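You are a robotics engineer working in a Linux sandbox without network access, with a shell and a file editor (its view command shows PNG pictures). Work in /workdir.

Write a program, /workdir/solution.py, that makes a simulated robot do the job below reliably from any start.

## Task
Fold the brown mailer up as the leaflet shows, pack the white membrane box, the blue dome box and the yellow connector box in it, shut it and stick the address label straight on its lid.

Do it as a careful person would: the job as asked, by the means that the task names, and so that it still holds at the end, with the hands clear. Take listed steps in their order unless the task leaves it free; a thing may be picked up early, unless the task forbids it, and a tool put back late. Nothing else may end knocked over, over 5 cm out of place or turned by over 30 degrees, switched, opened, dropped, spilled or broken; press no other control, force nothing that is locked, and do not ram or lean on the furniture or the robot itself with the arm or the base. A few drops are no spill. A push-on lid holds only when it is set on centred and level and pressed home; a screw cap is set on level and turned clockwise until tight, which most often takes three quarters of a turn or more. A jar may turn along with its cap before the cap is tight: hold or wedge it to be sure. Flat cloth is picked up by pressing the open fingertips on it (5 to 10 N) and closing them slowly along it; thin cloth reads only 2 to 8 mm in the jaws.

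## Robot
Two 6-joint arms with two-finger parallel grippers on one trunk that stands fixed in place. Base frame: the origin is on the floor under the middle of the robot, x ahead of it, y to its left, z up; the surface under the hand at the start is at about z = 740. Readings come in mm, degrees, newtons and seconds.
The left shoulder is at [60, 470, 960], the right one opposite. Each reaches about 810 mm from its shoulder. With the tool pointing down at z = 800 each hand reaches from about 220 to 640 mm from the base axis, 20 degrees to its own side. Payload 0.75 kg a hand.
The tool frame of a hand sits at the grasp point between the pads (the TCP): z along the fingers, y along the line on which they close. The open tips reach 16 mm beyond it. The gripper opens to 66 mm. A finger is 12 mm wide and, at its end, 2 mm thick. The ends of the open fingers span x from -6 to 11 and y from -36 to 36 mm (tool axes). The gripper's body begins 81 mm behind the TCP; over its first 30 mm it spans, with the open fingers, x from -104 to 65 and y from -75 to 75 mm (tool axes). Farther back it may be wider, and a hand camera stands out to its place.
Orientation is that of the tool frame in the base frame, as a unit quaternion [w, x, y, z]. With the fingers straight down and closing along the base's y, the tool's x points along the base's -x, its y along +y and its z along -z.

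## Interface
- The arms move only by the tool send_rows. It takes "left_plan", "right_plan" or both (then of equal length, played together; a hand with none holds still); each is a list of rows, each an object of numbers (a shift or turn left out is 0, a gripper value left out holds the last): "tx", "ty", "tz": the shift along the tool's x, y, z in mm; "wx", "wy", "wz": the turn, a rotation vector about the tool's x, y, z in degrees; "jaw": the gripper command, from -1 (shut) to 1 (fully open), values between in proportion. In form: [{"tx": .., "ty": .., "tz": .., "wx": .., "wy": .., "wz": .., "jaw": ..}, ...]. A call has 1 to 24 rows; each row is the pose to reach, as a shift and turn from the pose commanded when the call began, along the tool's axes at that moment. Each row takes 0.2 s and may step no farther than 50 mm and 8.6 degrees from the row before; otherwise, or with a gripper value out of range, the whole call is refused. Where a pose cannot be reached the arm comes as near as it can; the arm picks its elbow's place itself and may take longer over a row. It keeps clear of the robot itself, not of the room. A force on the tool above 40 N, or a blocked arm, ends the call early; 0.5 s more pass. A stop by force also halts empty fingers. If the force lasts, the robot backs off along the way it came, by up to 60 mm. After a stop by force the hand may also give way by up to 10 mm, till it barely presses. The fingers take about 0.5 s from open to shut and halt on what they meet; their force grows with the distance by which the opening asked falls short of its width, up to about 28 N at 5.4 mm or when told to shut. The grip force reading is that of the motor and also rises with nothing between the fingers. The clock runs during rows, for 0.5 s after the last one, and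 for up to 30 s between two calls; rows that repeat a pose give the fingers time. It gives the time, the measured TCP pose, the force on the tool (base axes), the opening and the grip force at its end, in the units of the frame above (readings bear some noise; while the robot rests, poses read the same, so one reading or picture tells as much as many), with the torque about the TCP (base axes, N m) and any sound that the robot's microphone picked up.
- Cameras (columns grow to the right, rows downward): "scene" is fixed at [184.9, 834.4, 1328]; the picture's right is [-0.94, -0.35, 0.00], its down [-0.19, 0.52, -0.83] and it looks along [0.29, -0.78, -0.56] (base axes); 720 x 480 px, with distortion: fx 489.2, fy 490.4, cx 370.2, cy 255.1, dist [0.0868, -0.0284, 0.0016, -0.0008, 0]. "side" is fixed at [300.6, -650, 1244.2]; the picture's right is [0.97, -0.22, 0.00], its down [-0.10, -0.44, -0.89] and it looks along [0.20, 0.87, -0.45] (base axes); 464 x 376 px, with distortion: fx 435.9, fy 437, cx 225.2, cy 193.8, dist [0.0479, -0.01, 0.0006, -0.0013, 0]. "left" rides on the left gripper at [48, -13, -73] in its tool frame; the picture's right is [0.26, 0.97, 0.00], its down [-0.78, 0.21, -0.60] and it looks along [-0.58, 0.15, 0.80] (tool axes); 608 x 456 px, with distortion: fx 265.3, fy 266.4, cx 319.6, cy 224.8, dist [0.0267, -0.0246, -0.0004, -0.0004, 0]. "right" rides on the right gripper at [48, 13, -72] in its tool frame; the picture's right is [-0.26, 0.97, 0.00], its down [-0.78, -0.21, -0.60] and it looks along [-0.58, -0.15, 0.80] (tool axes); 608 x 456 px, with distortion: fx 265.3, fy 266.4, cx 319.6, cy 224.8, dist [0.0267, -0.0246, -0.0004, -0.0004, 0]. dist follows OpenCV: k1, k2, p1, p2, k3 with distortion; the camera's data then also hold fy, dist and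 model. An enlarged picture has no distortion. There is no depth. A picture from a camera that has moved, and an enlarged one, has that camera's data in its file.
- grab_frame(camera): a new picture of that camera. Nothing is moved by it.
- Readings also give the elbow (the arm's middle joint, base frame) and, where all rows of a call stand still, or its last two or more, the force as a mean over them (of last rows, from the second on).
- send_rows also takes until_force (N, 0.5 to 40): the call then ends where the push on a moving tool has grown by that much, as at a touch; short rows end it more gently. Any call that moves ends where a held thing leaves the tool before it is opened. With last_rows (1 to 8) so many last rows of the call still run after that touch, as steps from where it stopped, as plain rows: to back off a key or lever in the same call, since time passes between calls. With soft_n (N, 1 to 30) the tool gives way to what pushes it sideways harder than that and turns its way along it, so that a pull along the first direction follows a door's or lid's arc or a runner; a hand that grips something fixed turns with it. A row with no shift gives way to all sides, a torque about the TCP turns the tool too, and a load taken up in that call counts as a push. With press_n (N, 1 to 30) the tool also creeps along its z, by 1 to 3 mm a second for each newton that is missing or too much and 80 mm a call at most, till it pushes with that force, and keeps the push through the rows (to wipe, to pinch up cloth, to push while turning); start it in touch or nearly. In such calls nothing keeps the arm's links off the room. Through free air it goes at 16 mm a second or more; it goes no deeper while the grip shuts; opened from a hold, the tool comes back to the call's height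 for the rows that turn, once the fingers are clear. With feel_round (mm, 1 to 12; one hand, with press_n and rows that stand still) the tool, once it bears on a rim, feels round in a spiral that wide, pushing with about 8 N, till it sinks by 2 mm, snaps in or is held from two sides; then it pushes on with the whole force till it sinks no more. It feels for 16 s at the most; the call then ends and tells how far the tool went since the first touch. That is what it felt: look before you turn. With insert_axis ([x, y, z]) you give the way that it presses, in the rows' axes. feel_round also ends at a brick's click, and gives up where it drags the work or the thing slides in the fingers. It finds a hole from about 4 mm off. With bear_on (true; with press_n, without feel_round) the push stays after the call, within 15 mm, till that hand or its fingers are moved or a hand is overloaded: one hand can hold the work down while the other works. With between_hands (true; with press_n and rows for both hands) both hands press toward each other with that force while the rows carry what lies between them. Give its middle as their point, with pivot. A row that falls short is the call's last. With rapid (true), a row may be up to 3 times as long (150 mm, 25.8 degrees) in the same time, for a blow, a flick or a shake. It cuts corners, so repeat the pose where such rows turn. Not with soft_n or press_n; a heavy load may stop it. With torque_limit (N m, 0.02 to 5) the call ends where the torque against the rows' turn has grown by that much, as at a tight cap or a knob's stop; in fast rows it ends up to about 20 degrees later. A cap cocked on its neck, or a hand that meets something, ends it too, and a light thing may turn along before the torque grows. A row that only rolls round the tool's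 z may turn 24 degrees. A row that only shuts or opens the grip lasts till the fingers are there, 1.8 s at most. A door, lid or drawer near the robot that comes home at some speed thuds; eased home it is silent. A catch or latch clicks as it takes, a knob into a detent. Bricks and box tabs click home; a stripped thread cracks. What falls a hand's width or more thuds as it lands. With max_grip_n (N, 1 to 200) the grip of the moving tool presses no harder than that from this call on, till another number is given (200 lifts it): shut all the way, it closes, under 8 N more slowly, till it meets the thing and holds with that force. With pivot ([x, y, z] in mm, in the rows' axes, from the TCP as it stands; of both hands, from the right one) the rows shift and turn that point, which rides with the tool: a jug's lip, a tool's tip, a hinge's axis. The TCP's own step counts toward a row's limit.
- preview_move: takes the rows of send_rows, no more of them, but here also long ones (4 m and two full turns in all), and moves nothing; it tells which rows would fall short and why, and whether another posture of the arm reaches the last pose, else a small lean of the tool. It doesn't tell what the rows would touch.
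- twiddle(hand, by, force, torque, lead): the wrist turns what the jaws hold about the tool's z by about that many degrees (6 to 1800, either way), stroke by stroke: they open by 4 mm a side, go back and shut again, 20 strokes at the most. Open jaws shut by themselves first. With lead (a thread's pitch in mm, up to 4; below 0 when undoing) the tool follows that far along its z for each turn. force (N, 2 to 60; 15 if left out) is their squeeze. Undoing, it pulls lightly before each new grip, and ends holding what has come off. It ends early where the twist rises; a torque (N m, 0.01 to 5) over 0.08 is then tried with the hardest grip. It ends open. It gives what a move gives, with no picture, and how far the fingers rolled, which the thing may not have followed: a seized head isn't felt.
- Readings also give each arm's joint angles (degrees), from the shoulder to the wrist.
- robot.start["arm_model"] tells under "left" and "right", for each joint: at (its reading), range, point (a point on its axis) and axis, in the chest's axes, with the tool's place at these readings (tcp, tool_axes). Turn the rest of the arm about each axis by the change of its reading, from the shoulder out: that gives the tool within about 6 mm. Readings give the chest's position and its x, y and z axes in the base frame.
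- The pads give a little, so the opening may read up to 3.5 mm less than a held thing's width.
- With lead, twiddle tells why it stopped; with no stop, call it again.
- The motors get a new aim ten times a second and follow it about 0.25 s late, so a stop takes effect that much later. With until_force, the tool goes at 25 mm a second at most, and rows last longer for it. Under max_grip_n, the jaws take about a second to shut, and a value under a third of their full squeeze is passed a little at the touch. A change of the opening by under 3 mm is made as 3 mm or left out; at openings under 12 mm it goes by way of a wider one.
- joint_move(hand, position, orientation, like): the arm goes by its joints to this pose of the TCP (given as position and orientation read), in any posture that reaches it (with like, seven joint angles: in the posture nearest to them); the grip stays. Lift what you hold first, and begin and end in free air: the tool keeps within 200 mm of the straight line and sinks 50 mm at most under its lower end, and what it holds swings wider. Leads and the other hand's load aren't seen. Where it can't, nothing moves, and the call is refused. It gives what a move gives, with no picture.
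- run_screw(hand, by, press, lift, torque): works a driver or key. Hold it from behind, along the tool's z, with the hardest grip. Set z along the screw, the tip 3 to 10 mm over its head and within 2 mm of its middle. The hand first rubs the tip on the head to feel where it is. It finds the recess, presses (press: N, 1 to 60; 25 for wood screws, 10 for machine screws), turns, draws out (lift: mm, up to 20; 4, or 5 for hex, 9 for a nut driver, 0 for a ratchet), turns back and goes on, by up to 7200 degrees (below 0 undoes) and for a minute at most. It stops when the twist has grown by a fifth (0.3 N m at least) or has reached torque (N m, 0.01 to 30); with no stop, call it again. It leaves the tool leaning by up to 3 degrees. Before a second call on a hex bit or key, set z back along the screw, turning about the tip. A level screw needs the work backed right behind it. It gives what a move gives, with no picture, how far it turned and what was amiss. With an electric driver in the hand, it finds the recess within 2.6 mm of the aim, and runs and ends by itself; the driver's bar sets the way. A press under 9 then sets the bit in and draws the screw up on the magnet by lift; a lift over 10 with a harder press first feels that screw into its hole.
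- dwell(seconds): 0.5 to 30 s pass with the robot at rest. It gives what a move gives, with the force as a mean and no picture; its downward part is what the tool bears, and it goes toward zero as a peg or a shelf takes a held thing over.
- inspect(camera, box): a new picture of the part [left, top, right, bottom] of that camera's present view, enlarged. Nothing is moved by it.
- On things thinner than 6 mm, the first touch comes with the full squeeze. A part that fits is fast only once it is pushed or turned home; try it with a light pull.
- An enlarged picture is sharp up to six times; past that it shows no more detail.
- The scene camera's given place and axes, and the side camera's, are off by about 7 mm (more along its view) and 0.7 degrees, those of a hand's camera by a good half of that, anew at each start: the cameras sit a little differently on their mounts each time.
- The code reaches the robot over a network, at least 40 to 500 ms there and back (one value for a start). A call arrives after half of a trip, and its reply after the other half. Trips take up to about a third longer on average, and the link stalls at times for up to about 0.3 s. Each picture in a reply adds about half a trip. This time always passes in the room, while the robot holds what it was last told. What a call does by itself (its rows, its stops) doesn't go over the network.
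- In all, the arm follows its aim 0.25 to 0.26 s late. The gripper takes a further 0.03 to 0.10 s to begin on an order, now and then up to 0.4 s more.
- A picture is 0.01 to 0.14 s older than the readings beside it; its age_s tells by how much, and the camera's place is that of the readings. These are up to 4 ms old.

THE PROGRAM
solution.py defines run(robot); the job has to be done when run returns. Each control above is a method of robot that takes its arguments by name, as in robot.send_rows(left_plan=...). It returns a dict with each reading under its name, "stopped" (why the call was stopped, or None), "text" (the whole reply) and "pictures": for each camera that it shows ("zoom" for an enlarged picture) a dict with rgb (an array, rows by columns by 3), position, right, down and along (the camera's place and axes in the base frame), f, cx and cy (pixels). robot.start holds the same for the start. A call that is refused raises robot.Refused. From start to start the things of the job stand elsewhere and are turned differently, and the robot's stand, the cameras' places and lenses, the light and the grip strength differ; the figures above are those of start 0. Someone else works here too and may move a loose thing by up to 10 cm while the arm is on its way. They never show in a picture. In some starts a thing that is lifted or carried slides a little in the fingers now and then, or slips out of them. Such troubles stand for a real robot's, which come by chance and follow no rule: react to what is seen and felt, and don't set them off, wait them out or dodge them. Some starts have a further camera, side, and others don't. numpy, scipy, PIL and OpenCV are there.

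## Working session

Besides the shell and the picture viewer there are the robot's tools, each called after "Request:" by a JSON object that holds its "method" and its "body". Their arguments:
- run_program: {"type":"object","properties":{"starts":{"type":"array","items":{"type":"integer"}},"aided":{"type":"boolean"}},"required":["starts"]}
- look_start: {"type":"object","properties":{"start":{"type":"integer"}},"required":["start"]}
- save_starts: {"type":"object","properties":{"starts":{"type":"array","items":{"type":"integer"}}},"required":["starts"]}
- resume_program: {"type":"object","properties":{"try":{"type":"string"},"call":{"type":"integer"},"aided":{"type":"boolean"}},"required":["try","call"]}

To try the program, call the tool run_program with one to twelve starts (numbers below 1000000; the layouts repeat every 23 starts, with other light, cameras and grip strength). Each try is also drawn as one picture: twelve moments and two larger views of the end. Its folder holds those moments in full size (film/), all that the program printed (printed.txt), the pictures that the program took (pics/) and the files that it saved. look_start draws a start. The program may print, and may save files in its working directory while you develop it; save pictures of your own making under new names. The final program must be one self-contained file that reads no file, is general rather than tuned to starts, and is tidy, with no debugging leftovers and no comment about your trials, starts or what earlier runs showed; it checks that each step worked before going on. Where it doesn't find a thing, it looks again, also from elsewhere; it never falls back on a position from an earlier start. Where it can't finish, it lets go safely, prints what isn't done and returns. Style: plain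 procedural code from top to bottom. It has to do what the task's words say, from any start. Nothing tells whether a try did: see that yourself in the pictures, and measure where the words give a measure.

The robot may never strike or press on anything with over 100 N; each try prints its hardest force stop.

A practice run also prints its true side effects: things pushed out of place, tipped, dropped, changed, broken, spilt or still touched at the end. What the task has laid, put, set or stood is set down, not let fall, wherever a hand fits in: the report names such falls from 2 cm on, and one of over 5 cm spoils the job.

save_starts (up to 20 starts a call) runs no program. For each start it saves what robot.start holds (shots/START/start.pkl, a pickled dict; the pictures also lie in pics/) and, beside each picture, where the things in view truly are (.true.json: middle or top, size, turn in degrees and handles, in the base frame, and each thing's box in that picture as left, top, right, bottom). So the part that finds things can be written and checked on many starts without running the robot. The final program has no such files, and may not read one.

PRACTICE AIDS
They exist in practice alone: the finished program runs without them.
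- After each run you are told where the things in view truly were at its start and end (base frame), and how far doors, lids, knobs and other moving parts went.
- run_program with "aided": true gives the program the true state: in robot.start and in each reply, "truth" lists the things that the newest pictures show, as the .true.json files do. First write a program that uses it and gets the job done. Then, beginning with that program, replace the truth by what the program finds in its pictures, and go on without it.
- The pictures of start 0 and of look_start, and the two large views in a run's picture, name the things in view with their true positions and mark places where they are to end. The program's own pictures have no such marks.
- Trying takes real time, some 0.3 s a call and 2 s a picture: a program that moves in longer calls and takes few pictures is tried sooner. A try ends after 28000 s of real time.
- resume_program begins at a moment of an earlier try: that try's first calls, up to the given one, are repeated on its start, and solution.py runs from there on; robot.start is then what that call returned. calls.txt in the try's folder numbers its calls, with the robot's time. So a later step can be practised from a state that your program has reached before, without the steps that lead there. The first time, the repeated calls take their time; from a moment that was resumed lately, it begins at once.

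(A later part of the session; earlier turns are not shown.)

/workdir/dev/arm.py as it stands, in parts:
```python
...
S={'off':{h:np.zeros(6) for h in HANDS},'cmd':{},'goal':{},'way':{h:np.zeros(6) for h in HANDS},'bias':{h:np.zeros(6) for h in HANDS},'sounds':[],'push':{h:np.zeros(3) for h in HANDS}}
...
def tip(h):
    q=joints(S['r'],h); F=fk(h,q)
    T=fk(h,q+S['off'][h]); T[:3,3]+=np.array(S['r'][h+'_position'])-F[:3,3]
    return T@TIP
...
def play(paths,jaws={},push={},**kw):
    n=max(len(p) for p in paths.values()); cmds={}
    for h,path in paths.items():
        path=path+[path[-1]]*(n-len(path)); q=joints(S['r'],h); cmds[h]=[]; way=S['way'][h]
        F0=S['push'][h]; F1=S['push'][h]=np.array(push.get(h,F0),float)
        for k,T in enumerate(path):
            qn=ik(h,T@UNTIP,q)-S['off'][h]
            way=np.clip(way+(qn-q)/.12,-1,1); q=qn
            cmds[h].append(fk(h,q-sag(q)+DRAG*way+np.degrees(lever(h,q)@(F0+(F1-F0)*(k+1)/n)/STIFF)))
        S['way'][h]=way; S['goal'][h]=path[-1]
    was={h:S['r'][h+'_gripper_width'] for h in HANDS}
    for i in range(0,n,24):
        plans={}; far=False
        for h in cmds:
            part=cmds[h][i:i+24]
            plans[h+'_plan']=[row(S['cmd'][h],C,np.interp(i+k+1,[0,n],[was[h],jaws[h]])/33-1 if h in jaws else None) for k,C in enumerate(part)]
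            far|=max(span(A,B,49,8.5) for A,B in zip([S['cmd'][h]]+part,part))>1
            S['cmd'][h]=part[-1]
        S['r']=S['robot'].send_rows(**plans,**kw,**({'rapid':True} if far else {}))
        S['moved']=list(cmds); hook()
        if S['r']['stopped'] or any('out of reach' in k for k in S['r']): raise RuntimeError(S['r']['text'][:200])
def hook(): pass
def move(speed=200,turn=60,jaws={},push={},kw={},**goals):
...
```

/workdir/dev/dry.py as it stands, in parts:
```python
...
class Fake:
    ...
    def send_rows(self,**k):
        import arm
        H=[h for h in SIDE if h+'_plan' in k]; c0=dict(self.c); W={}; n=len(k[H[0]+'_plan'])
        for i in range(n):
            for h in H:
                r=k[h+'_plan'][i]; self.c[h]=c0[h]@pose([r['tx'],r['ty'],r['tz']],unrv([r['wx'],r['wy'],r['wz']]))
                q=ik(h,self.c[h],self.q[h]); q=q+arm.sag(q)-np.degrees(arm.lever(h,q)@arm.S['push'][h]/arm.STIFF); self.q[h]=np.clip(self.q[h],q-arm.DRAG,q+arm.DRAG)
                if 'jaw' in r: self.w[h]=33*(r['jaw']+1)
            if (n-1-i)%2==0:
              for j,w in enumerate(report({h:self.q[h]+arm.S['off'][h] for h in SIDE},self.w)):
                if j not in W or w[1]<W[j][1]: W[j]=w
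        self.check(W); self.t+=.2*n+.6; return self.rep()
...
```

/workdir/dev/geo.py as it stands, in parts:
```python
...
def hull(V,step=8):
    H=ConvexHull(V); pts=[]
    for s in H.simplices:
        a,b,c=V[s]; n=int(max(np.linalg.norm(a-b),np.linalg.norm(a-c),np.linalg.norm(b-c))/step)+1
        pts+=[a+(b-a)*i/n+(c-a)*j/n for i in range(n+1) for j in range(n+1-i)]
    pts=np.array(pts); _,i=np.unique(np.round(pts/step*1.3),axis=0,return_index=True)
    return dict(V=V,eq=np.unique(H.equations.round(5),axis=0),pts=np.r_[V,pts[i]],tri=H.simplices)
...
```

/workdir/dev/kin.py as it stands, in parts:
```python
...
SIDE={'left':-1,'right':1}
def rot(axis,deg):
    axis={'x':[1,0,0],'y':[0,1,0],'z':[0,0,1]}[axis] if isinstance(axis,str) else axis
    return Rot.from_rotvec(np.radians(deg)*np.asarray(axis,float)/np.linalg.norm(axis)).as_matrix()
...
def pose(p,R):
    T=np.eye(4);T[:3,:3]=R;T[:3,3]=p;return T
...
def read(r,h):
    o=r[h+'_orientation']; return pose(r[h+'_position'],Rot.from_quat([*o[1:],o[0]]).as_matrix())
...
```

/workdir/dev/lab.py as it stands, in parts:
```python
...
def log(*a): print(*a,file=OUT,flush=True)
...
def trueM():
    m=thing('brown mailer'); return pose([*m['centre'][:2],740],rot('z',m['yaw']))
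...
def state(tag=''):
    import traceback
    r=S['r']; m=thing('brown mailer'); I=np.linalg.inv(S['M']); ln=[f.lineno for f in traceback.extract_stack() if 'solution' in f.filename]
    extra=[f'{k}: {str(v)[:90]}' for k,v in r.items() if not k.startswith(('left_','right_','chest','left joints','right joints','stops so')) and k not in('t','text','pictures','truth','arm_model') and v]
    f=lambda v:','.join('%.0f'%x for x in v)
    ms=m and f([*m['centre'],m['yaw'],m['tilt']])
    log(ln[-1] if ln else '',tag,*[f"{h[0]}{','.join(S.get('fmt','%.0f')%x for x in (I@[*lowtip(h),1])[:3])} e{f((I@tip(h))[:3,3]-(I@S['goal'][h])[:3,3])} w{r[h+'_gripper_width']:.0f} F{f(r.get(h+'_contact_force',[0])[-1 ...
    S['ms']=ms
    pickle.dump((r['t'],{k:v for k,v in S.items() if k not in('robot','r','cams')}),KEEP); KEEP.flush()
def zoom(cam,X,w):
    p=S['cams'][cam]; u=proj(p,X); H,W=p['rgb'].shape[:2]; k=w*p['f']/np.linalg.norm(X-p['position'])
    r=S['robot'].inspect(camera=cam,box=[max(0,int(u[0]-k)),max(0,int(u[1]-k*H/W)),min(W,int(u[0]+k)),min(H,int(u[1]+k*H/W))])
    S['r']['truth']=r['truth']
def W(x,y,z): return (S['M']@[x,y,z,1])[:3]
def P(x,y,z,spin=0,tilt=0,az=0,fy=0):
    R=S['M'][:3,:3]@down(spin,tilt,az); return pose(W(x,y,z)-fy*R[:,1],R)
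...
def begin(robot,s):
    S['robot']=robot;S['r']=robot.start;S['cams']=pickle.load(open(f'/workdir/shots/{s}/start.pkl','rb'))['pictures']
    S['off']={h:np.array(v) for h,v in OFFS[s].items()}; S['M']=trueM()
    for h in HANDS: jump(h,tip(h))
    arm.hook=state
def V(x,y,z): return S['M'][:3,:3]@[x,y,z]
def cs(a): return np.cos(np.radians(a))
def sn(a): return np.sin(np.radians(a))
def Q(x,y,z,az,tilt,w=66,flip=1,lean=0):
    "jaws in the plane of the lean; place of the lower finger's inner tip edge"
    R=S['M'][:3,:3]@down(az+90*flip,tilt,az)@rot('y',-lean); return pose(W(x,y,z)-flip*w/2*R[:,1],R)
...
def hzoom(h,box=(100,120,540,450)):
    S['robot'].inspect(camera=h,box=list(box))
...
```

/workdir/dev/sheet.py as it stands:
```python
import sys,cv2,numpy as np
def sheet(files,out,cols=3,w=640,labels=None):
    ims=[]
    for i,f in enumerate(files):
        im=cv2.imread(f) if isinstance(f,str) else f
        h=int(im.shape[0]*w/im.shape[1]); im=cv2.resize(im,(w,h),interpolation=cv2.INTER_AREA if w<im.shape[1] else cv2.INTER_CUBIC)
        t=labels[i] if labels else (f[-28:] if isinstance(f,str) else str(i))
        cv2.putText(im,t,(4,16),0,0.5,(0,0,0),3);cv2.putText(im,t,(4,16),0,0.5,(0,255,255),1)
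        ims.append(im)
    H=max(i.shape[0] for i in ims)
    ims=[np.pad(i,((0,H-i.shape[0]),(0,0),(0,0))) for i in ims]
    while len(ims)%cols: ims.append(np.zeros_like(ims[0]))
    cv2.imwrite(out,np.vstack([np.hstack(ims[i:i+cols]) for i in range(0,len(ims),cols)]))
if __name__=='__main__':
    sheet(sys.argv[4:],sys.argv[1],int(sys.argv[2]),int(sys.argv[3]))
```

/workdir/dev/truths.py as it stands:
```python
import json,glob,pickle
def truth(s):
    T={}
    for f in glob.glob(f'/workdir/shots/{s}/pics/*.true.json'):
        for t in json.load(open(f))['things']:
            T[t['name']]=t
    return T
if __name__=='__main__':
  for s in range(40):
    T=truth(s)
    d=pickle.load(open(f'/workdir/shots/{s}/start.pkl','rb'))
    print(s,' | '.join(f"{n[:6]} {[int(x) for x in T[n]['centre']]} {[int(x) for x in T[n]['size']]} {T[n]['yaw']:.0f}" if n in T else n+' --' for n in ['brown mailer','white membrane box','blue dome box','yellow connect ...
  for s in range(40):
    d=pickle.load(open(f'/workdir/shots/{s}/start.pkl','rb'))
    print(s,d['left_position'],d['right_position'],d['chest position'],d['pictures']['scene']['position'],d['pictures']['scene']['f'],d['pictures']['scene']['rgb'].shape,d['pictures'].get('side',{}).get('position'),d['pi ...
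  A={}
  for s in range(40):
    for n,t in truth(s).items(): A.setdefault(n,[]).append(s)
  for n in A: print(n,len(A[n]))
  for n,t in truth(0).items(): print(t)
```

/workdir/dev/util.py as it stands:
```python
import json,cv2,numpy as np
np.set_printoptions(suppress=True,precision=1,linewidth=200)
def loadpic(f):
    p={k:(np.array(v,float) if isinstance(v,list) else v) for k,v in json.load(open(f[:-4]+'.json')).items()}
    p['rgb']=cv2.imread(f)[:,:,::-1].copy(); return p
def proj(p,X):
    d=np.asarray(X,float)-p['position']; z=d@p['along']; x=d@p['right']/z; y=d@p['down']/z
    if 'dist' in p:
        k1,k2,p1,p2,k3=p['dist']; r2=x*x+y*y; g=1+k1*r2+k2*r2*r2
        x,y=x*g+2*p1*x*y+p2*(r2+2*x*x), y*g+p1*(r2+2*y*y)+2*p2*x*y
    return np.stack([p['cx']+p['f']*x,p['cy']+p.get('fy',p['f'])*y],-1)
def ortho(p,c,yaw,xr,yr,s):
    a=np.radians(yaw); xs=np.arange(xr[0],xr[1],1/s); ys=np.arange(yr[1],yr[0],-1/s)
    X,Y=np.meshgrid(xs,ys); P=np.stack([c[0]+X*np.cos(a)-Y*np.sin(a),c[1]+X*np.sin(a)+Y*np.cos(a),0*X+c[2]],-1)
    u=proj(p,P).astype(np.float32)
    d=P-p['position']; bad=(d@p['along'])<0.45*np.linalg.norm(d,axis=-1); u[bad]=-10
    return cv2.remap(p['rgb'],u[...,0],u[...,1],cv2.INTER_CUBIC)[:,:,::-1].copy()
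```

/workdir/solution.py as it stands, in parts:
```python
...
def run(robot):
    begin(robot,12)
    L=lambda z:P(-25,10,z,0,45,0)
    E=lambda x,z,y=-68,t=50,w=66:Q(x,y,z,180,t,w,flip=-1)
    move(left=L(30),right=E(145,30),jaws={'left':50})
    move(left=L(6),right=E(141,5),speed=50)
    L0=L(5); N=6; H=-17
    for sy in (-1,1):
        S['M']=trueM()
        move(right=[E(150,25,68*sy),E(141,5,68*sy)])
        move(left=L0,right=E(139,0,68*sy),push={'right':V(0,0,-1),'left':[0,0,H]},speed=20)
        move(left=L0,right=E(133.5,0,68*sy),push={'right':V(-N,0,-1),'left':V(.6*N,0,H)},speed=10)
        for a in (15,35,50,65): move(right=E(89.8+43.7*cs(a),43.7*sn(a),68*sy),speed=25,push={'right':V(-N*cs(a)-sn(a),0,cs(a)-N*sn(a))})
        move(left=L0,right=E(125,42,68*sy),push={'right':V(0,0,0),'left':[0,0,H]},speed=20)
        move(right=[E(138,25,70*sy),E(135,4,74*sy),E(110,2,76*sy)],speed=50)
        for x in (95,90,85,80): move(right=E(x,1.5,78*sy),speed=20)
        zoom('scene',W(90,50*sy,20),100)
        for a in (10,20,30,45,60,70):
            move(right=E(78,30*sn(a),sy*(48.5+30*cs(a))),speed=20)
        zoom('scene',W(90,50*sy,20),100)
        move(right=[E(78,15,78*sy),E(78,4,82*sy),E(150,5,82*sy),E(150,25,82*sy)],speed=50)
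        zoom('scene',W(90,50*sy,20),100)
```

View /workdir/tmp/a.png

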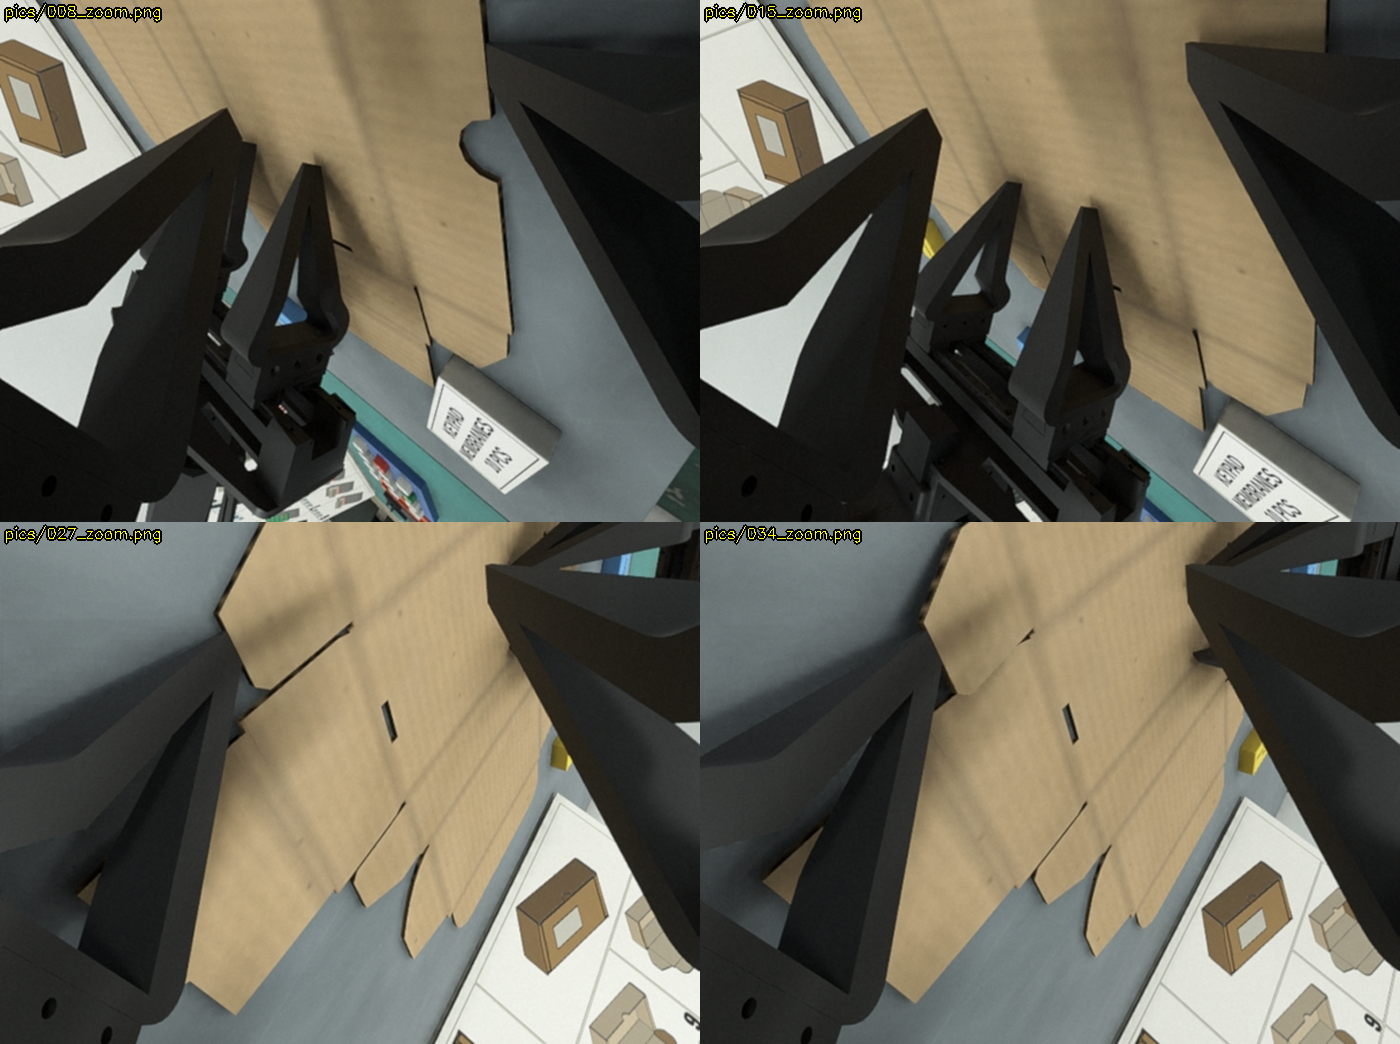

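```bash
cd /workdir; cat >> dev/lab.py <<'E'
def safe(f):
    def run(robot):
        try: f(robot)
        except Exception as e:
            import traceback; log('EXC',traceback.format_exc().split('\n')[-4:][0] if not isinstance(e,RuntimeError) else '',repr(e)[:300])
    return run
E
sed -i "s/raise RuntimeError(S\['r'\]\['text'\]\[:200\])/raise RuntimeError('stop')/" dev/arm.py
cat > dev/last.sh <<'E'
d=$(ls -d /workdir/runs/*/ | tail -1); cd $d; tail -n ${1:-100} out.txt | cut -c1-220
f=$(ls pics/*.png | grep -v 000_ | tail -${4:-12}); [ -n "$f" ] && python3 /workdir/dev/sheet.py /workdir/tmp/a.png ${2:-3} ${3:-450} $f
E
python3 - <<'E'
s=open('/workdir/solution.py').read()
s=s.replace("def run","@safe\ndef run").replace("    L0=L(5); N=6; H=-17\n","    move(left=L(4),speed=20); L0=S['goal']['left']=tip('left'); N=6; H=-17\n")
open('/workdir/solution.py','w').write(s)
E
```

```text
(no output)
```

Request:
{"method": "run_program", "body": {"starts": [12], "aided": true}}

```text
start 12: the program ran to its end; ended at 18 s after 14 calls; force stops 1, the hardest at 40 N; side effects: pk box is still touched; pk box right front ear is still touched; picture: runs/018_start12/film.png
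truly, at the start (base frame, mm): brown mailer middle [395.0, 18.0, 741.0], turned -88.0 degrees; white membrane box middle [310.0, 208.0, 748.0], turned -102.0 degrees; brown mailer inside top [399.0, 18.0, 743.0], turned -88.0 degrees; blue dome box middle [494.0, 276.0, 748.0], turned -14.0 degrees; yellow connector box middle [623.0, 177.0, 748.0], turned -95.0 degrees; address label middle [299.0, -358.0, 815.0], turned -80.0 degrees; brown mailer right front ear middle [328.0, -95.0, 741.0], turned to -0.0 degrees (shut 90.0, open 0.0); brown mailer right outer wall middle [400.0, -100.0, 741.0], turned to -0.0 degrees (shut 90.0, open 0.0); brown mailer right wall top middle [401.0, -128.0, 741.0], turned to 0.0 degrees (shut 90.0, open 0.0); brown mailer right inner wall middle [402.0, -155.0, 741.0], turned to 0.0 degrees (shut 90.0, open 0.0); brown mailer front wall middle [322.0, 15.0, 741.0], turned to 0.0 degrees (shut 90.0, open 0.0); brown mailer right back ear middle [471.0, -90.0, 741.0], turned to 0.0 degrees (shut 90.0, open 0.0); brown mailer back wall middle [468.0, 21.0, 741.0], turned to -0.0 degrees (shut 90.0, open 0.0); brown mailer left inner wall middle [388.0, 191.0, 741.0], turned to 0.0 degrees (shut 90.0, open 0.0); brown mailer left wall top middle [389.0, 164.0, 741.0], turned to 0.0 degrees (shut 90.0, open 0.0); brown mailer right lid wing middle [544.0, -76.0, 741.0], turned to 0.0 degrees (shut 90.0, open 0.0)
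truly, at the end (base frame, mm): brown mailer middle [399.0, 20.0, 741.0], turned -88.0 degrees; white membrane box middle [310.0, 208.0, 748.0], turned -102.0 degrees; brown mailer inside top [403.0, 20.0, 743.0], turned -88.0 degrees; blue dome box middle [494.0, 276.0, 748.0], turned -14.0 degrees; yellow connector box middle [623.0, 177.0, 748.0], turned -95.0 degrees; address label middle [299.0, -358.0, 815.0], turned -80.0 degrees; brown mailer right front ear middle [331.0, -93.0, 742.0], turned to 0.7 degrees (shut 90.0, open 0.0); brown mailer back wall middle [472.0, 22.0, 742.0], turned to 0.1 degrees (shut 90.0, open 0.0); brown mailer right outer wall middle [402.0, -98.0, 742.0], turned to 0.4 degrees (shut 90.0, open 0.0); brown mailer right wall top middle [403.0, -126.0, 742.0], turned to -0.0 degrees (shut 90.0, open 0.0); brown mailer left outer wall middle [395.0, 138.0, 742.0], turned to 0.6 degrees (shut 90.0, open 0.0); brown mailer right inner wall middle [404.0, -153.0, 742.0], turned to -0.0 degrees (shut 90.0, open 0.0); brown mailer front wall middle [326.0, 17.0, 742.0], turned to 0.3 degrees (shut 90.0, open 0.0); brown mailer left back ear middle [466.0, 133.0, 742.0], turned to 0.2 degrees (shut 90.0, open 0.0); brown mailer left wall top middle [394.0, 165.0, 742.0], turned to -0.0 degrees (shut 90.0, open 0.0); brown mailer left front ear middle [323.0, 128.0, 742.0], turned to 0.1 degrees (shut 90.0, open 0.0)
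truly, parts that move: brown mailer right front ear turns from 90 (shut) to 0 (open) degrees: -0 at the start, -0 to 13.3 on the way, 0.7 at the end; brown mailer right outer wall turns from 90 (shut) to 0 (open) degrees: -0 at the start, -0 to 0.4 on the way, 0.4 at the end; brown mailer right wall top turns from 90 (shut) to 0 (open) degrees: 0 at the start, 0 to 0 on the way, -0 at the end; brown mailer right inner wall turns from 90 (shut) to 0 (open) degrees: 0 at the start, 0 to 0 on the way, -0 at the end; brown mailer front wall turns from 90 (shut) to 0 (open) degrees: 0 at the start, 0 to 0.3 on the way, 0.3 at the end; brown mailer right back ear turns from 90 (shut) to 0 (open) degrees: 0 at the start, 0 to 0 on the way, 0 at the end; brown mailer back wall turns from 90 (shut) to 0 (open) degrees: -0 at the start, -0 to 0.1 on the way, 0.1 at the end; brown mailer left inner wall turns from 90 (shut) to 0 (open) degrees: 0 at the start, 0 to 0 on the way, 0 at the end
```

```bash
cd /workdir; sh dev/last.sh
```

```text
9  l-25,11,27 e0,1,-3 w49 F2 r146,-69,29 e1,-1,-1 w66 F1 395,18,741,-88,0 
10  l-25,13,7 e-0,3,1 w49 F4 r141,-67,5 e-0,1,-0 w66 F2 396,17,741,-88,0 
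11  l-24,12,7 e1,2,3 w49 F6  
14  r143,-70,3 e1,-2,-2 w66 F1  
15  l-25,12,6 e0,1,-1 w49 F26 r142,-68,1 e3,-0,0 w65 F17  
16  l-26,12,6 e-0,0,-0 w49 F20 r132,-67,1 e-1,1,1 w66 F9  
17  r130,-69,11 e-2,-1,0 w66 F-3 395,17,741,-88,0 rfe=13
17  r114,-81,24 e-11,-14,-1 w66 F-3  rfe=2
17  r110,-80,30 e-8,-13,-3 w66 F-3  rfe=2
17  r104,-76,33 e-4,-9,-7 w66 F-2  rfe=2
18  l-25,11,6 e0,-0,-0 w49 F25 r127,-69,40 e2,-2,-2 w66 F-2  rfe=2
19  r129,-71,1 e19,6,-1 w66 F2 399,20,741,-88,0 low=1 rfe=1 stopped: stopped in row 7 (left hand): the force on the tool passed its limit at 40 N (the readings stopped in row 7 (left hand): the force on the tool passed i
EXC  RuntimeError('stop')
```

```bash
cd /workdir
cat > solution.py <<'E'
import sys
sys.path.insert(0,'/workdir/dev')
from lab import *
def lift(h,x,y,az,d,r,flip,lean,tilts,N=9,Pz=12):
    w=min(d+r+6,66); A=lambda z,t,w:Q(x,y,z,az,t,w,flip,lean*min(1,max(t,0)/40))
    move(**{h:[A(70,-3,w),A(15,-3,w)]},jaws={h:w},kw={'max_grip_n':N})
    move(**{h:A(3,-3,w)},speed=30)
    move(**{h:A(3,-3,w)},push={h:[0,0,-Pz]})
    hzoom(h)
    play({h:[A(3,-3,d+r)]*4},jaws={h:d+r-9})
    for t in tilts: move(**{h:A(3+2*sn(t),t,d*cs(t)+np.sqrt(r*r-(d*sn(t))**2))},turn=30)
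    zoom('scene',W(x,y,20),110)
    play({h:[S['goal'][h]]*2},jaws={h:66},push={h:[0,0,0]})
    T=S['goal'][h]; move(**{h:T@pose([0,0,-30],np.eye(3))},speed=60)
    move(**{h:A(90,0,66)})
    S['M']=trueM()
@safe
def run(robot):
    begin(robot,12)
    move(left=P(-250,0,150,90),right=P(100,0,150,90))
    lift('right',136,-25,0,13,46,1,0,(10,25,35,45))
    lift('right',50,-39,-90,9.5,49,-1,0,(10,25,35))
    lift('right',98,38,90,10.5,46,1,0,(10,25,35,45))
E
python3 dev/dry.py 12
```

```text
line | [21, 11] | right joint-[ 57.0  66.0  45.0 -25.0 106.0  56.0] 7
line | [21, 13] | right joint-[ 57.0  67.0  45.0 -25.0 106.0  56.0] 6
line | [21, 14] | right joint-[ 58.0  71.0  32.0 -26.0 115.0  53.0] -1
line | [22, 11] | right joint-[ 48.0  71.0  31.0  25.0 103.0 -44.0] -3
line | [22, 13] | right joint-[ 48.0  72.0  31.0  25.0 103.0 -44.0] -4
line | [22, 14] | right joint-[ 47.0  78.0  13.0  26.0 113.0 -40.0] -16
time 44
```

```bash
cd /workdir; python3 - <<'E'
s=open('/workdir/solution.py').read()
s=s.replace("Q(x,y,z,az,t,w,flip,lean*min(1,max(t,0)/40))","Q(x,y,z+5*abs(sn(lean)),az,t,w,flip,lean)").replace("46,1,0,(10,25,35,45))\n    lift('right',50","46,1,15,(10,25,35,45))\n    lift('right',50").replace("49,-1,0,(10,25,35))","49,-1,25,(10,25,35,45))")
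open('/workdir/solution.py','w').write(s)
E
python3 dev/dry.py 12
```

```text
time 45
```

Request:
{"method": "run_program", "body": {"starts": [12], "aided": true}}

```text
start 12: the program ran to its end; ended at 56 s after 42 calls; force stops 0; side effects: none; picture: runs/019_start12/film.png
truly, at the start (base frame, mm): brown mailer middle [395.0, 18.0, 741.0], turned -88.0 degrees; white membrane box middle [310.0, 208.0, 748.0], turned -102.0 degrees; brown mailer inside top [399.0, 18.0, 743.0], turned -88.0 degrees; blue dome box middle [494.0, 276.0, 748.0], turned -14.0 degrees; yellow connector box middle [623.0, 177.0, 748.0], turned -95.0 degrees; address label middle [299.0, -358.0, 815.0], turned -80.0 degrees; brown mailer right front ear middle [328.0, -95.0, 741.0], turned to -0.0 degrees (shut 90.0, open 0.0); brown mailer right outer wall middle [400.0, -100.0, 741.0], turned to -0.0 degrees (shut 90.0, open 0.0); brown mailer right wall top middle [401.0, -128.0, 741.0], turned to 0.0 degrees (shut 90.0, open 0.0); brown mailer right inner wall middle [402.0, -155.0, 741.0], turned to 0.0 degrees (shut 90.0, open 0.0); brown mailer front wall middle [322.0, 15.0, 741.0], turned to 0.0 degrees (shut 90.0, open 0.0); brown mailer right back ear middle [471.0, -90.0, 741.0], turned to 0.0 degrees (shut 90.0, open 0.0); brown mailer back wall middle [468.0, 21.0, 741.0], turned to -0.0 degrees (shut 90.0, open 0.0); brown mailer left inner wall middle [388.0, 191.0, 741.0], turned to 0.0 degrees (shut 90.0, open 0.0); brown mailer left wall top middle [389.0, 164.0, 741.0], turned to 0.0 degrees (shut 90.0, open 0.0); brown mailer right lid wing middle [544.0, -76.0, 741.0], turned to 0.0 degrees (shut 90.0, open 0.0)
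truly, at the end (base frame, mm): brown mailer middle [408.0, 16.0, 741.0], turned -89.0 degrees; white membrane box middle [306.0, 217.0, 748.0], turned -99.0 degrees; brown mailer inside top [412.0, 16.0, 743.0], turned -89.0 degrees; blue dome box middle [494.0, 276.0, 748.0], turned -14.0 degrees; yellow connector box middle [623.0, 177.0, 748.0], turned -95.0 degrees; address label middle [299.0, -358.0, 815.0], turned -80.0 degrees; brown mailer right back ear middle [482.0, -93.0, 742.0], turned to 1.0 degrees (shut 90.0, open 0.0); brown mailer right lid wing middle [555.0, -80.0, 742.0], turned to 0.0 degrees (shut 90.0, open 0.0); brown mailer right outer wall middle [410.0, -102.0, 742.0], turned to 0.0 degrees (shut 90.0, open 0.0); brown mailer right wall top middle [411.0, -130.0, 742.0], turned to 0.8 degrees (shut 90.0, open 0.0); brown mailer back wall middle [481.0, 18.0, 741.0], turned to -0.0 degrees (shut 90.0, open 0.0); brown mailer right inner wall middle [411.0, -155.0, 751.0], turned to 22.9 degrees (shut 90.0, open 0.0); brown mailer lid middle [552.0, 19.0, 742.0], turned to 0.1 degrees (shut 90.0, open 0.0); brown mailer left inner wall middle [404.0, 189.0, 743.0], turned to 0.1 degrees (shut 90.0, open 0.0); brown mailer right front ear middle [338.0, -96.0, 742.0], turned to 0.4 degrees (shut 90.0, open 0.0); brown mailer left wall top middle [405.0, 162.0, 742.0], turned to 0.3 degrees (shut 90.0, open 0.0)
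truly, parts that move: brown mailer right front ear turns from 90 (shut) to 0 (open) degrees: -0 at the start, -0 to 0.4 on the way, 0.4 at the end; brown mailer right outer wall turns from 90 (shut) to 0 (open) degrees: -0 at the start, -0.2 to 0.5 on the way, 0 at the end; brown mailer right wall top turns from 90 (shut) to 0 (open) degrees: 0 at the start, 0 to 14 on the way, 0.8 at the end; brown mailer right inner wall turns from 90 (shut) to 0 (open) degrees: 0 at the start, -0.1 to 30.9 on the way, 22.9 at the end; brown mailer front wall turns from 90 (shut) to 0 (open) degrees: 0 at the start, 0 to 13.6 on the way, 0.5 at the end; brown mailer right back ear turns from 90 (shut) to 0 (open) degrees: 0 at the start, 0 to 1 on the way, 1 at the end; brown mailer back wall turns from 90 (shut) to 0 (open) degrees: -0 at the start, -0.1 to 0.3 on the way, -0 at the end; brown mailer left inner wall turns from 90 (shut) to 0 (open) degrees: 0 at the start, 0 to 0.1 on the way, 0.1 at the end
```

```bash
cd /workdir; sh dev/last.sh
```

```text
20  l-251,0,149 e-1,0,-1 w66 F2 r100,1,151 e0,1,1 w66 F-1 395,18,741,-88,0 
6  r168,-24,14 e-0,1,-0 w66 F1  
7  r169,-25,2 e0,0,-0 w66 F6  
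8  r169,-25,2 e1,0,-1 w66 F8  
10  r169,-25,2 e3,-0,-1 w57 F15 395,14,742,-87,0 rwt=1
11  r168,-25,8 e3,-0,-2 w56 F17 395,15,742,-87,0 riw=8 rwt=8
11  r139,-24,3 e2,1,-2 w54 F16 394,16,742,-87,0 riw=18 rwt=14
11  r138,-23,3 e1,2,-3 w53 F18 394,17,742,-86,0 riw=31 rwt=13
11  r137,-21,3 e1,4,-2 w55 F19 394,21,742,-86,0 riw=23 rwt=3
13  r133,-21,3 e1,4,2 w66 F-1 396,25,742,-86,0 riw=23 rwt=1
14  r110,-33,23 e-1,0,0 w66 F2 393,31,742,-87,0 riw=23 rwt=1
15  r168,-22,91 e-1,3,-0 w66 F-1  riw=23 rwt=1
6  r52,-74,13 e2,-3,-2 w66 F1  riw=23 rwt=1
7  r49,-71,4 e-1,0,0 w66 F1  riw=23 rwt=1
8  r49,-72,3 e-1,-1,-1 w65 F9 393,31,741,-87,0 riw=23 rwt=1
10  r49,-74,2 e-1,-6,-1 w53 F18 388,31,741,-87,0 riw=23 rwt=1
11  r49,-73,8 e-1,-6,-2 w53 F14  fw=14 riw=23 rwt=1
11  r48,-47,4 e-1,-4,-4 w47 F14  riw=23 rwt=1
11  r48,-47,4 e-2,-4,-5 w47 F13  riw=23 rwt=1
11  r47,-44,4 e-3,-2,-5 w47 F13  riw=23 rwt=1
13  r46,-39,4 e-4,-4,1 w65 F3 392,33,742,-87,0 lfe=1 riw=23 rwt=1
14  r65,-16,19 e2,-0,-3 w66 F-2 411,18,742,-87,0 lfe=1 low=1 riw=23 rwt=1
15  r47,-73,90 e-3,-1,-2 w66 F-2  lfe=1 low=1 riw=23 rwt=1
6  r101,70,15 e3,1,2 w63 F3  riw=23 rwt=1
7  r98,71,3 e-0,2,1 w63 F2  riw=23 rwt=1
8  r98,71,1 e-0,1,-1 w63 F7  riw=23 rwt=1
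10  r100,68,0 e2,2,-1 w54 F8 410,17,742,-87,0 riw=23 rwt=1
11  r101,65,6 e3,-0,-2 w49 F9 410,16,741,-87,0 rbe=1 riw=23 rwt=1
11  r101,40,3 e4,-1,-3 w48 F8 410,16,741,-88,0 rbe=1 riw=23 rwt=1
11  r102,40,3 e4,-1,-3 w48 F6  rbe=1 riw=23 rwt=1
11  r101,40,3 e3,0,-3 w48 F10 410,16,742,-88,0 rbe=1 riw=23 rwt=1
13  r100,39,4 e2,6,4 w65 F5 410,16,741,-88,0 rbe=1 riw=23 rwt=1
14  r99,12,19 e1,-0,-2 w66 F-3 408,16,741,-89,0 rbe=1 riw=23 rwt=1
15  r101,72,91 e3,1,1 w66 F-1  rbe=1 riw=23 rwt=1
```

View /workdir/tmp/a.png

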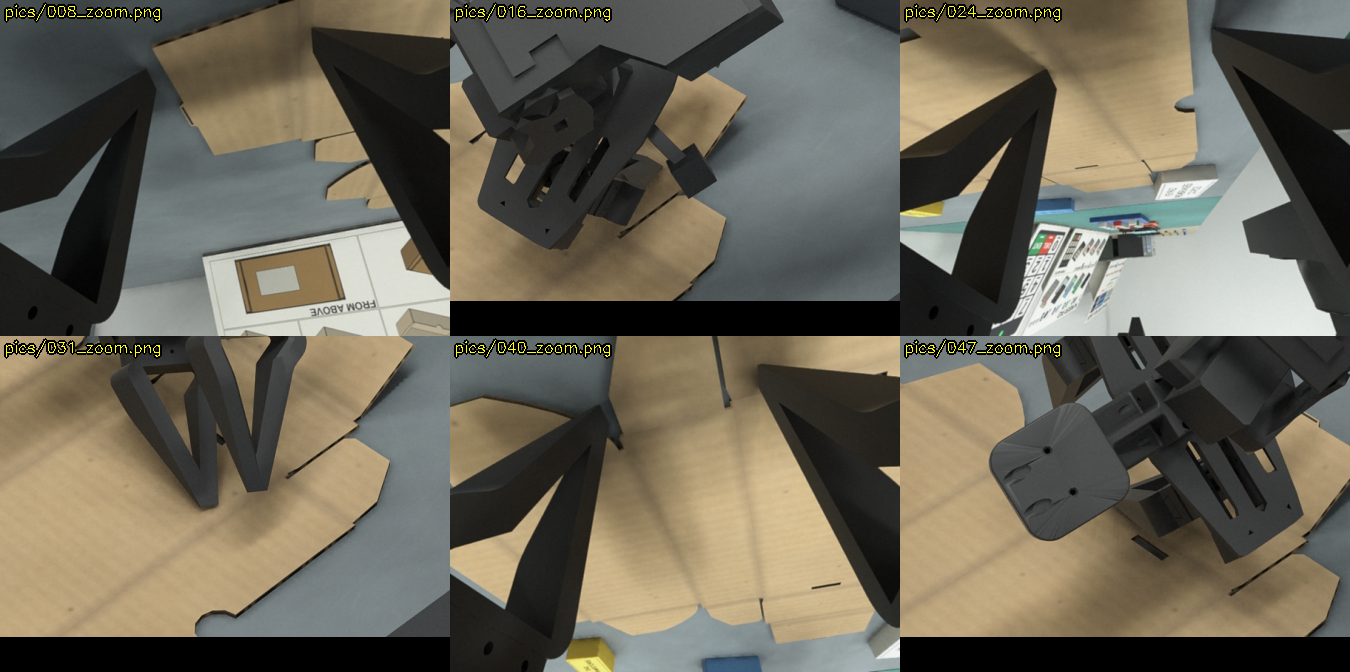

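```bash
cd /workdir; sed -n '8,10p;22,24p' runs/019_start12/calls.txt | cut -c1-400
```

```text
8 12.8 s send_rows
9 14.4 s send_rows
10 16.1 s send_rows
22 30.2 s send_rows
23 31.4 s send_rows
24 32.3 s send_rows
```

```bash
cd /workdir; sed -i "s/ w{r\[h+'_gripper_width'\]:.0f} / w{r[h+'_gripper_width']:.0f}\/{r.get(h+'_grip_force',0):.0f} /" dev/lab.py
cat > solution.py <<'E'
import sys
sys.path.insert(0,'/workdir/dev')
from lab import *
import arm
def lift(h,x,y,az,d,r,flip,lean,tilts,N=9,Pz=12,Fi=0):
    log('P',Pz,'N',N,'Fi',Fi,'lean',lean); arm.hook=lambda:0
    w=min(d+r+5,66); A=lambda z,t,w:Q(x,y,z+5*abs(sn(lean)),az,t,w,flip,lean)
    move(**{h:[A(30,-3,w),A(12,-3,w)]},jaws={h:w},kw={'max_grip_n':N})
    move(**{h:A(2,-3,w)},speed=20)
    move(**{h:A(2,-3,w)},push={h:[0,0,-Pz]}); arm.hook=state
    play({h:[A(2,-3,d+r)]*4},jaws={h:d+r-14},push={h:V(-Fi*cs(az),-Fi*sn(az),-Pz)})
    for t in tilts: move(**{h:A(2+2*sn(t),t,d*cs(t)+np.sqrt(r*r-(d*sn(t))**2))},turn=30)
    arm.hook=lambda:0
    move(**{h:A(2,0,d+r)},push={h:[0,0,0]})
    move(**{h:A(10,0,66)},jaws={h:66},speed=20)
    move(**{h:A(30,0,66)})
    S['M']=trueM()
@safe
def run(robot):
    begin(robot,12)
    move(left=P(-250,0,150,90),right=P(100,0,150,90))
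    for Pz,N,Fi,lean in ((20,9,0,0),(20,14,0,0),(20,14,4,0),(20,9,6,0),(12,14,4,0),(20,20,4,0),(20,6,0,0),(20,14,4,20)):
        lift('right',50,-37,-90,11.5,49,-1,lean,(8,18),N,Pz,Fi)
E
python3 dev/dry.py 12
```

```text
time 81
```

Request:
{"method": "run_program", "body": {"starts": [12], "aided": true}}

```text
start 12: the program ran to its end; ended at 119 s after 75 calls; force stops 0; side effects: none; picture: runs/020_start12/film.png
truly, at the start (base frame, mm): brown mailer middle [395.0, 18.0, 741.0], turned -88.0 degrees; white membrane box middle [310.0, 208.0, 748.0], turned -102.0 degrees; brown mailer inside top [399.0, 18.0, 743.0], turned -88.0 degrees; blue dome box middle [494.0, 276.0, 748.0], turned -14.0 degrees; yellow connector box middle [623.0, 177.0, 748.0], turned -95.0 degrees; address label middle [299.0, -358.0, 815.0], turned -80.0 degrees; brown mailer right front ear middle [328.0, -95.0, 741.0], turned to -0.0 degrees (shut 90.0, open 0.0); brown mailer right outer wall middle [400.0, -100.0, 741.0], turned to -0.0 degrees (shut 90.0, open 0.0); brown mailer right wall top middle [401.0, -128.0, 741.0], turned to 0.0 degrees (shut 90.0, open 0.0); brown mailer right inner wall middle [402.0, -155.0, 741.0], turned to 0.0 degrees (shut 90.0, open 0.0); brown mailer front wall middle [322.0, 15.0, 741.0], turned to 0.0 degrees (shut 90.0, open 0.0); brown mailer right back ear middle [471.0, -90.0, 741.0], turned to 0.0 degrees (shut 90.0, open 0.0); brown mailer back wall middle [468.0, 21.0, 741.0], turned to -0.0 degrees (shut 90.0, open 0.0); brown mailer left inner wall middle [388.0, 191.0, 741.0], turned to 0.0 degrees (shut 90.0, open 0.0); brown mailer left wall top middle [389.0, 164.0, 741.0], turned to 0.0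 degrees (shut 90.0, open 0.0); brown mailer right lid wing middle [544.0, -76.0, 741.0], turned to 0.0 degrees (shut 90.0, open 0.0)
truly, at the end (base frame, mm): brown mailer middle [440.0, 24.0, 742.0], turned -93.0 degrees; white membrane box middle [310.0, 210.0, 748.0], turned -101.0 degrees; brown mailer inside top [444.0, 24.0, 743.0], turned -93.0 degrees; blue dome box middle [494.0, 276.0, 748.0], turned -14.0 degrees; yellow connector box middle [623.0, 177.0, 748.0], turned -95.0 degrees; address label middle [299.0, -358.0, 815.0], turned -80.0 degrees; brown mailer right front ear middle [363.0, -82.0, 746.0], turned to 0.0 degrees (shut 90.0, open 0.0); brown mailer front wall middle [368.0, 28.0, 746.0], turned to 10.7 degrees (shut 90.0, open 0.0); brown mailer right outer wall middle [434.0, -94.0, 742.0], turned to 0.6 degrees (shut 90.0, open 0.0); brown mailer right wall top middle [432.0, -122.0, 742.0], turned to -0.2 degrees (shut 90.0, open 0.0); brown mailer right inner wall middle [431.0, -149.0, 742.0], turned to -0.1 degrees (shut 90.0, open 0.0); brown mailer right back ear middle [506.0, -90.0, 742.0], turned to 0.6 degrees (shut 90.0, open 0.0); brown mailer back wall middle [513.0, 20.0, 742.0], turned to 0.0 degrees (shut 90.0, open 0.0); brown mailer left front ear middle [375.0, 138.0, 746.0], turned to 0.3 degrees (shut 90.0, open 0.0); brown mailer left inner wall middle [450.0, 197.0, 742.0], turned to -0.1 degrees (shut 90.0, open 0.0); brown mailer left wall top middle [448.0, 170.0, 742.0], turned to -0.1 degrees (shut 90.0, open 0.0)
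truly, parts that move: brown mailer right front ear turns from 90 (shut) to 0 (open) degrees: -0 at the start, -0 to -0 on the way, 0 at the end; brown mailer right outer wall turns from 90 (shut) to 0 (open) degrees: -0 at the start, -0 to 1.2 on the way, 0.6 at the end; brown mailer right wall top turns from 90 (shut) to 0 (open) degrees: 0 at the start, -0.2 to 0 on the way, -0.2 at the end; brown mailer right inner wall turns from 90 (shut) to 0 (open) degrees: 0 at the start, -0.1 to 0 on the way, -0.1 at the end; brown mailer front wall turns from 90 (shut) to 0 (open) degrees: 0 at the start, 0 to 30.9 on the way, 10.7 at the end; brown mailer right back ear turns from 90 (shut) to 0 (open) degrees: 0 at the start, 0 to 0.7 on the way, 0.6 at the end; brown mailer back wall turns from 90 (shut) to 0 (open) degrees: -0 at the start, -0.2 to 0.3 on the way, 0 at the end; brown mailer left inner wall turns from 90 (shut) to 0 (open) degrees: 0 at the start, -0.1 to 0 on the way, -0.1 at the end
```

```bash
cd /workdir; sh dev/last.sh
```

```text
21  l-250,1,149 e-0,1,-1 w66/0 F2 r100,1,152 e0,1,2 w66/0 F-1 395,18,741,-88,0 
P 20 N 9 Fi 0 lean 0
11  r50,-69,0 e-0,-2,-0 w56/8 F28 393,18,741,-88,0 
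12  r50,-69,5 e-0,-2,-1 w55/8 F25 394,19,741,-88,0 fw=12
12  r48,-41,2 e-2,2,-3 w46/0 F21 395,19,741,-88,0 fw=3
P 20 N 14 Fi 0 lean 0
11  r50,-71,0 e0,-4,-0 w57/12 F25 385,17,741,-89,0 fw=2
12  r50,-71,5 e-0,-4,-1 w56/11 F25  fw=15
12  r48,-42,2 e-2,-3,-2 w56/10 F26 387,18,741,-90,0 fw=26 low=1
P 20 N 14 Fi 4 lean 0
11  r51,-68,0 e1,-1,-0 w56/12 F27 395,19,741,-89,0 fw=6
12  r49,-65,5 e-1,2,-1 w54/11 F25 398,20,741,-90,0 fw=18 low=1
12  r48,-38,2 e-2,4,-3 w49/4 F22 404,21,741,-90,0 fw=25 low=1
P 20 N 9 Fi 6 lean 0
11  r49,-71,0 e-1,-4,-0 w60/7 F27 401,20,741,-90,0 fw=9
12  r49,-60,5 e-1,7,-1 w55/8 F23 410,20,741,-90,0 fw=20 row=1
12  r48,-29,2 e-2,10,-2 w54/8 F22 415,21,741,-90,0 fw=30 low=1 row=1
P 12 N 14 Fi 4 lean 0
11  r52,-63,0 e2,4,-0 w48/2 F8 419,18,742,-91,0 fw=11
12  r51,-59,5 e1,8,-2 w47/1 F14 423,19,741,-92,0 fw=21
12  r50,-32,2 e0,10,-3 w48/2 F12 427,19,741,-92,0 fw=24
P 20 N 20 Fi 4 lean 0
11  r50,-69,0 e0,-2,-0 w56/17 F25 419,21,741,-93,0 fw=10
12  r49,-66,5 e-1,1,-1 w53/12 F23 423,22,741,-93,0 fw=22 low=1
12  r47,-38,2 e-3,3,-3 w50/7 F23 427,23,741,-93,0 fw=31 low=1 rbe=1 row=1
P 20 N 6 Fi 0 lean 0
11  r49,-73,0 e-1,-6,-0 w62/4 F27 426,21,741,-94,0 fw=12 rbe=1 row=1
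12  r49,-70,5 e-1,-3,-1 w56/5 F25  fw=18 rbe=1 row=1
12  r48,-42,2 e-2,-2,-2 w55/5 F25 428,21,741,-94,0 fw=30 rbe=1
P 20 N 14 Fi 4 lean 20
11  r51,-71,2 e1,-4,-0 w57/13 F27 428,22,741,-93,0 fw=10 rbe=1 row=1
12  r50,-67,7 e-0,0,-1 w56/11 F24 431,24,741,-93,0 fw=22 rbe=1 row=1
12  r49,-40,4 e-1,3,-3 w47/8 F23 440,25,741,-93,0 fw=27 low=1 rbe=1 row=1
```

```bash
cd /workdir
cat > dev/boxmodel.py <<'E'
from kin import *
def mirror(P): return [(-x,y) for x,y in P[::-1]]
def both(P): return P+mirror(P)
PANELS={'base':(None,None,None,both([(93.2,-48.5),(93.2,48.5)])),
 'front':('base',(0,-48.5),(-1,0),both([(89.8,-97.5),(89.8,-48.5)])),
 'back':('base',(0,48.5),(1,0),both([(89.8,48.5),(89.8,97.5)])),
 'lid':('back',(0,97.5),(1,0),both([(82,97.5),(82,191)])),
 'tuck':('lid',(0,191),(1,0),both([(77,191),(77,211),(76,217),(72,225),(64,231),(57,232.6)]))}
for n,(par,x,P) in {'front ear':('front',89.8,[(89.8,-95.5),(108.5,-94.5),(133.5,-79.5),(133.5,-55.5),(130,-51),(89.8,-51)]),
 'back ear':('back',89.8,[(89.8,51),(130,51),(133.5,55.5),(133.5,78.5),(108.5,94),(89.8,95)]),
 'wing':('lid',82,[(82,100),(88,101),(94,104),(103,112),(113,126),(121,139.5),(121,169.5),(82,183.5)]),
 'outer':('base',93.2,[(93.2,-49.7),(142.2,-49.7),(142.2,49.7),(93.2,49.7)]),
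 'top':('outer',142.2,[(142.2,-45.7),(149,-45.7),(149,45.7),(142.2,45.7)]),
 'inner':('top',149,[(149,-45.7),(195,-42.7),(195,42.7),(149,45.7)])}.items():
    for h,s in SIDE.items():
        PANELS[h+' '+n]=(par if par in PANELS else h+' '+par,(s*x,0),(0,-s),P if s>0 else mirror(P))
def frames(ang):
    F={'base':pose([0,0,1.5],np.eye(3))}
    for n,(par,p,a,_) in PANELS.items():
        if par:
            R=rot([*a,0],ang.get(n,0)); p=np.array([*p,0.]); F[n]=F[par]@pose(p-R@p,R)
    return F
E
cat >> dev/geo.py <<'E'
from boxmodel import PANELS,frames
CARD={n:hull(np.array([(x,y,z) for x,y in v[3] for z in (-1.5,1.5)]),10) for n,v in PANELS.items()}
def card(M,ang): return {n:(CARD[n],M@F) for n,F in frames(ang).items()}
E
python3 - <<'E'
s=open('/workdir/dev/dry.py').read()
s=s.replace("for h in SIDE},self.w)","for h in SIDE},self.w,card(arm.S['M'],arm.S.get('ang',{})))")
open('/workdir/dev/dry.py','w').write(s)
E
cat > dev/steps.py <<'E'
from lab import *
def lift(h,x,y,az,r,flip,lean,top=42,N=10,Pz=20,Fi=1):
    d=min(62-r,14); x-=d*cs(az); y-=d*sn(az); w=d+r+4
    A=lambda z,t,w:Q(x,y,z+5*abs(sn(lean)),az,t,w,flip,lean)
    for k in range(3):
        move(**{h:[A(70,-3,w),A(12,-3,w)]},jaws={h:w},kw={'max_grip_n':N})
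        move(**{h:A(2,-3,w)},speed=25)
        play({h:[A(2,-3,w)]*2},push={h:[0,0,-Pz]})
        play({h:[A(2,-3,w-3)]*2},jaws={h:r-12},push={h:V(-Fi*cs(az),-Fi*sn(az),-Pz)})
        move(**{h:[A(2+2*sn(t),t,d*cs(t)+np.sqrt(r*r-(d*sn(t))**2)) for t in (top/3,top*2/3,top)]},turn=30)
        ok=S['r'][h+'_gripper_width']>r-6 or 'right_grip_force' not in S['r']
        play({h:[A(4,top,w-8),A(9,top,w-8)]},jaws={h:66},push={h:[0,0,0]})
        move(**{h:[A(35,top,66),A(80,0,66)]})
        S['M']=trueM()
        if ok: break
E
cat > solution.py <<'E'
import sys
sys.path.insert(0,'/workdir/dev')
from steps import *
@safe
def run(robot):
    begin(robot,12); a=S['ang']={}
    move(left=P(-170,0,120,90),right=P(250,0,150,90))
    lift('left',-149,22,180,46,-1,15,38); a['left inner']=25
    move(left=P(-250,0,150,90),right=P(170,0,120,90))
    lift('right',149,-22,0,46,1,15,38); a['right inner']=25
    lift('right',100,48.5,90,46.5,1,0); a['back']=28
    lift('right',50,-48.5,-90,49,-1,22); a['front']=28
    zoom('scene',W(0,0,20),200)
    R=lambda y,z,t,w:Q(50,y,z,90,t,w,1,15)
    G=lambda a,w=0,r=20:R(-48.5-r*cs(a),1.5+r*sn(a),90-a,w)
    move(right=[R(-106,50,20,66),R(-104,7,36,66)],kw={'max_grip_n':200})
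    move(right=[R(-80,6,38,66),G(52,69)],speed=50)
    move(right=G(52),jaws={'right':0},speed=30)
    for t in (70,90,112): move(right=[G(t-10),G(t)],turn=30,push={'right':[0,0,-3]})
    zoom('scene',W(0,-50,20),130)
    move(right=[G(100),G(88)],turn=30,push={'right':[0,0,0]})
    move(right=G(88),jaws={'right':40})
    move(right=G(88,0,80)); a['front']=90
    zoom('scene',W(0,0,20),200)
E
python3 dev/dry.py 12; tail -1 tmp/out.txt
```

```text
time 57
23  r50,-51,81 e0,-0,-0 w40/0 F0  
```

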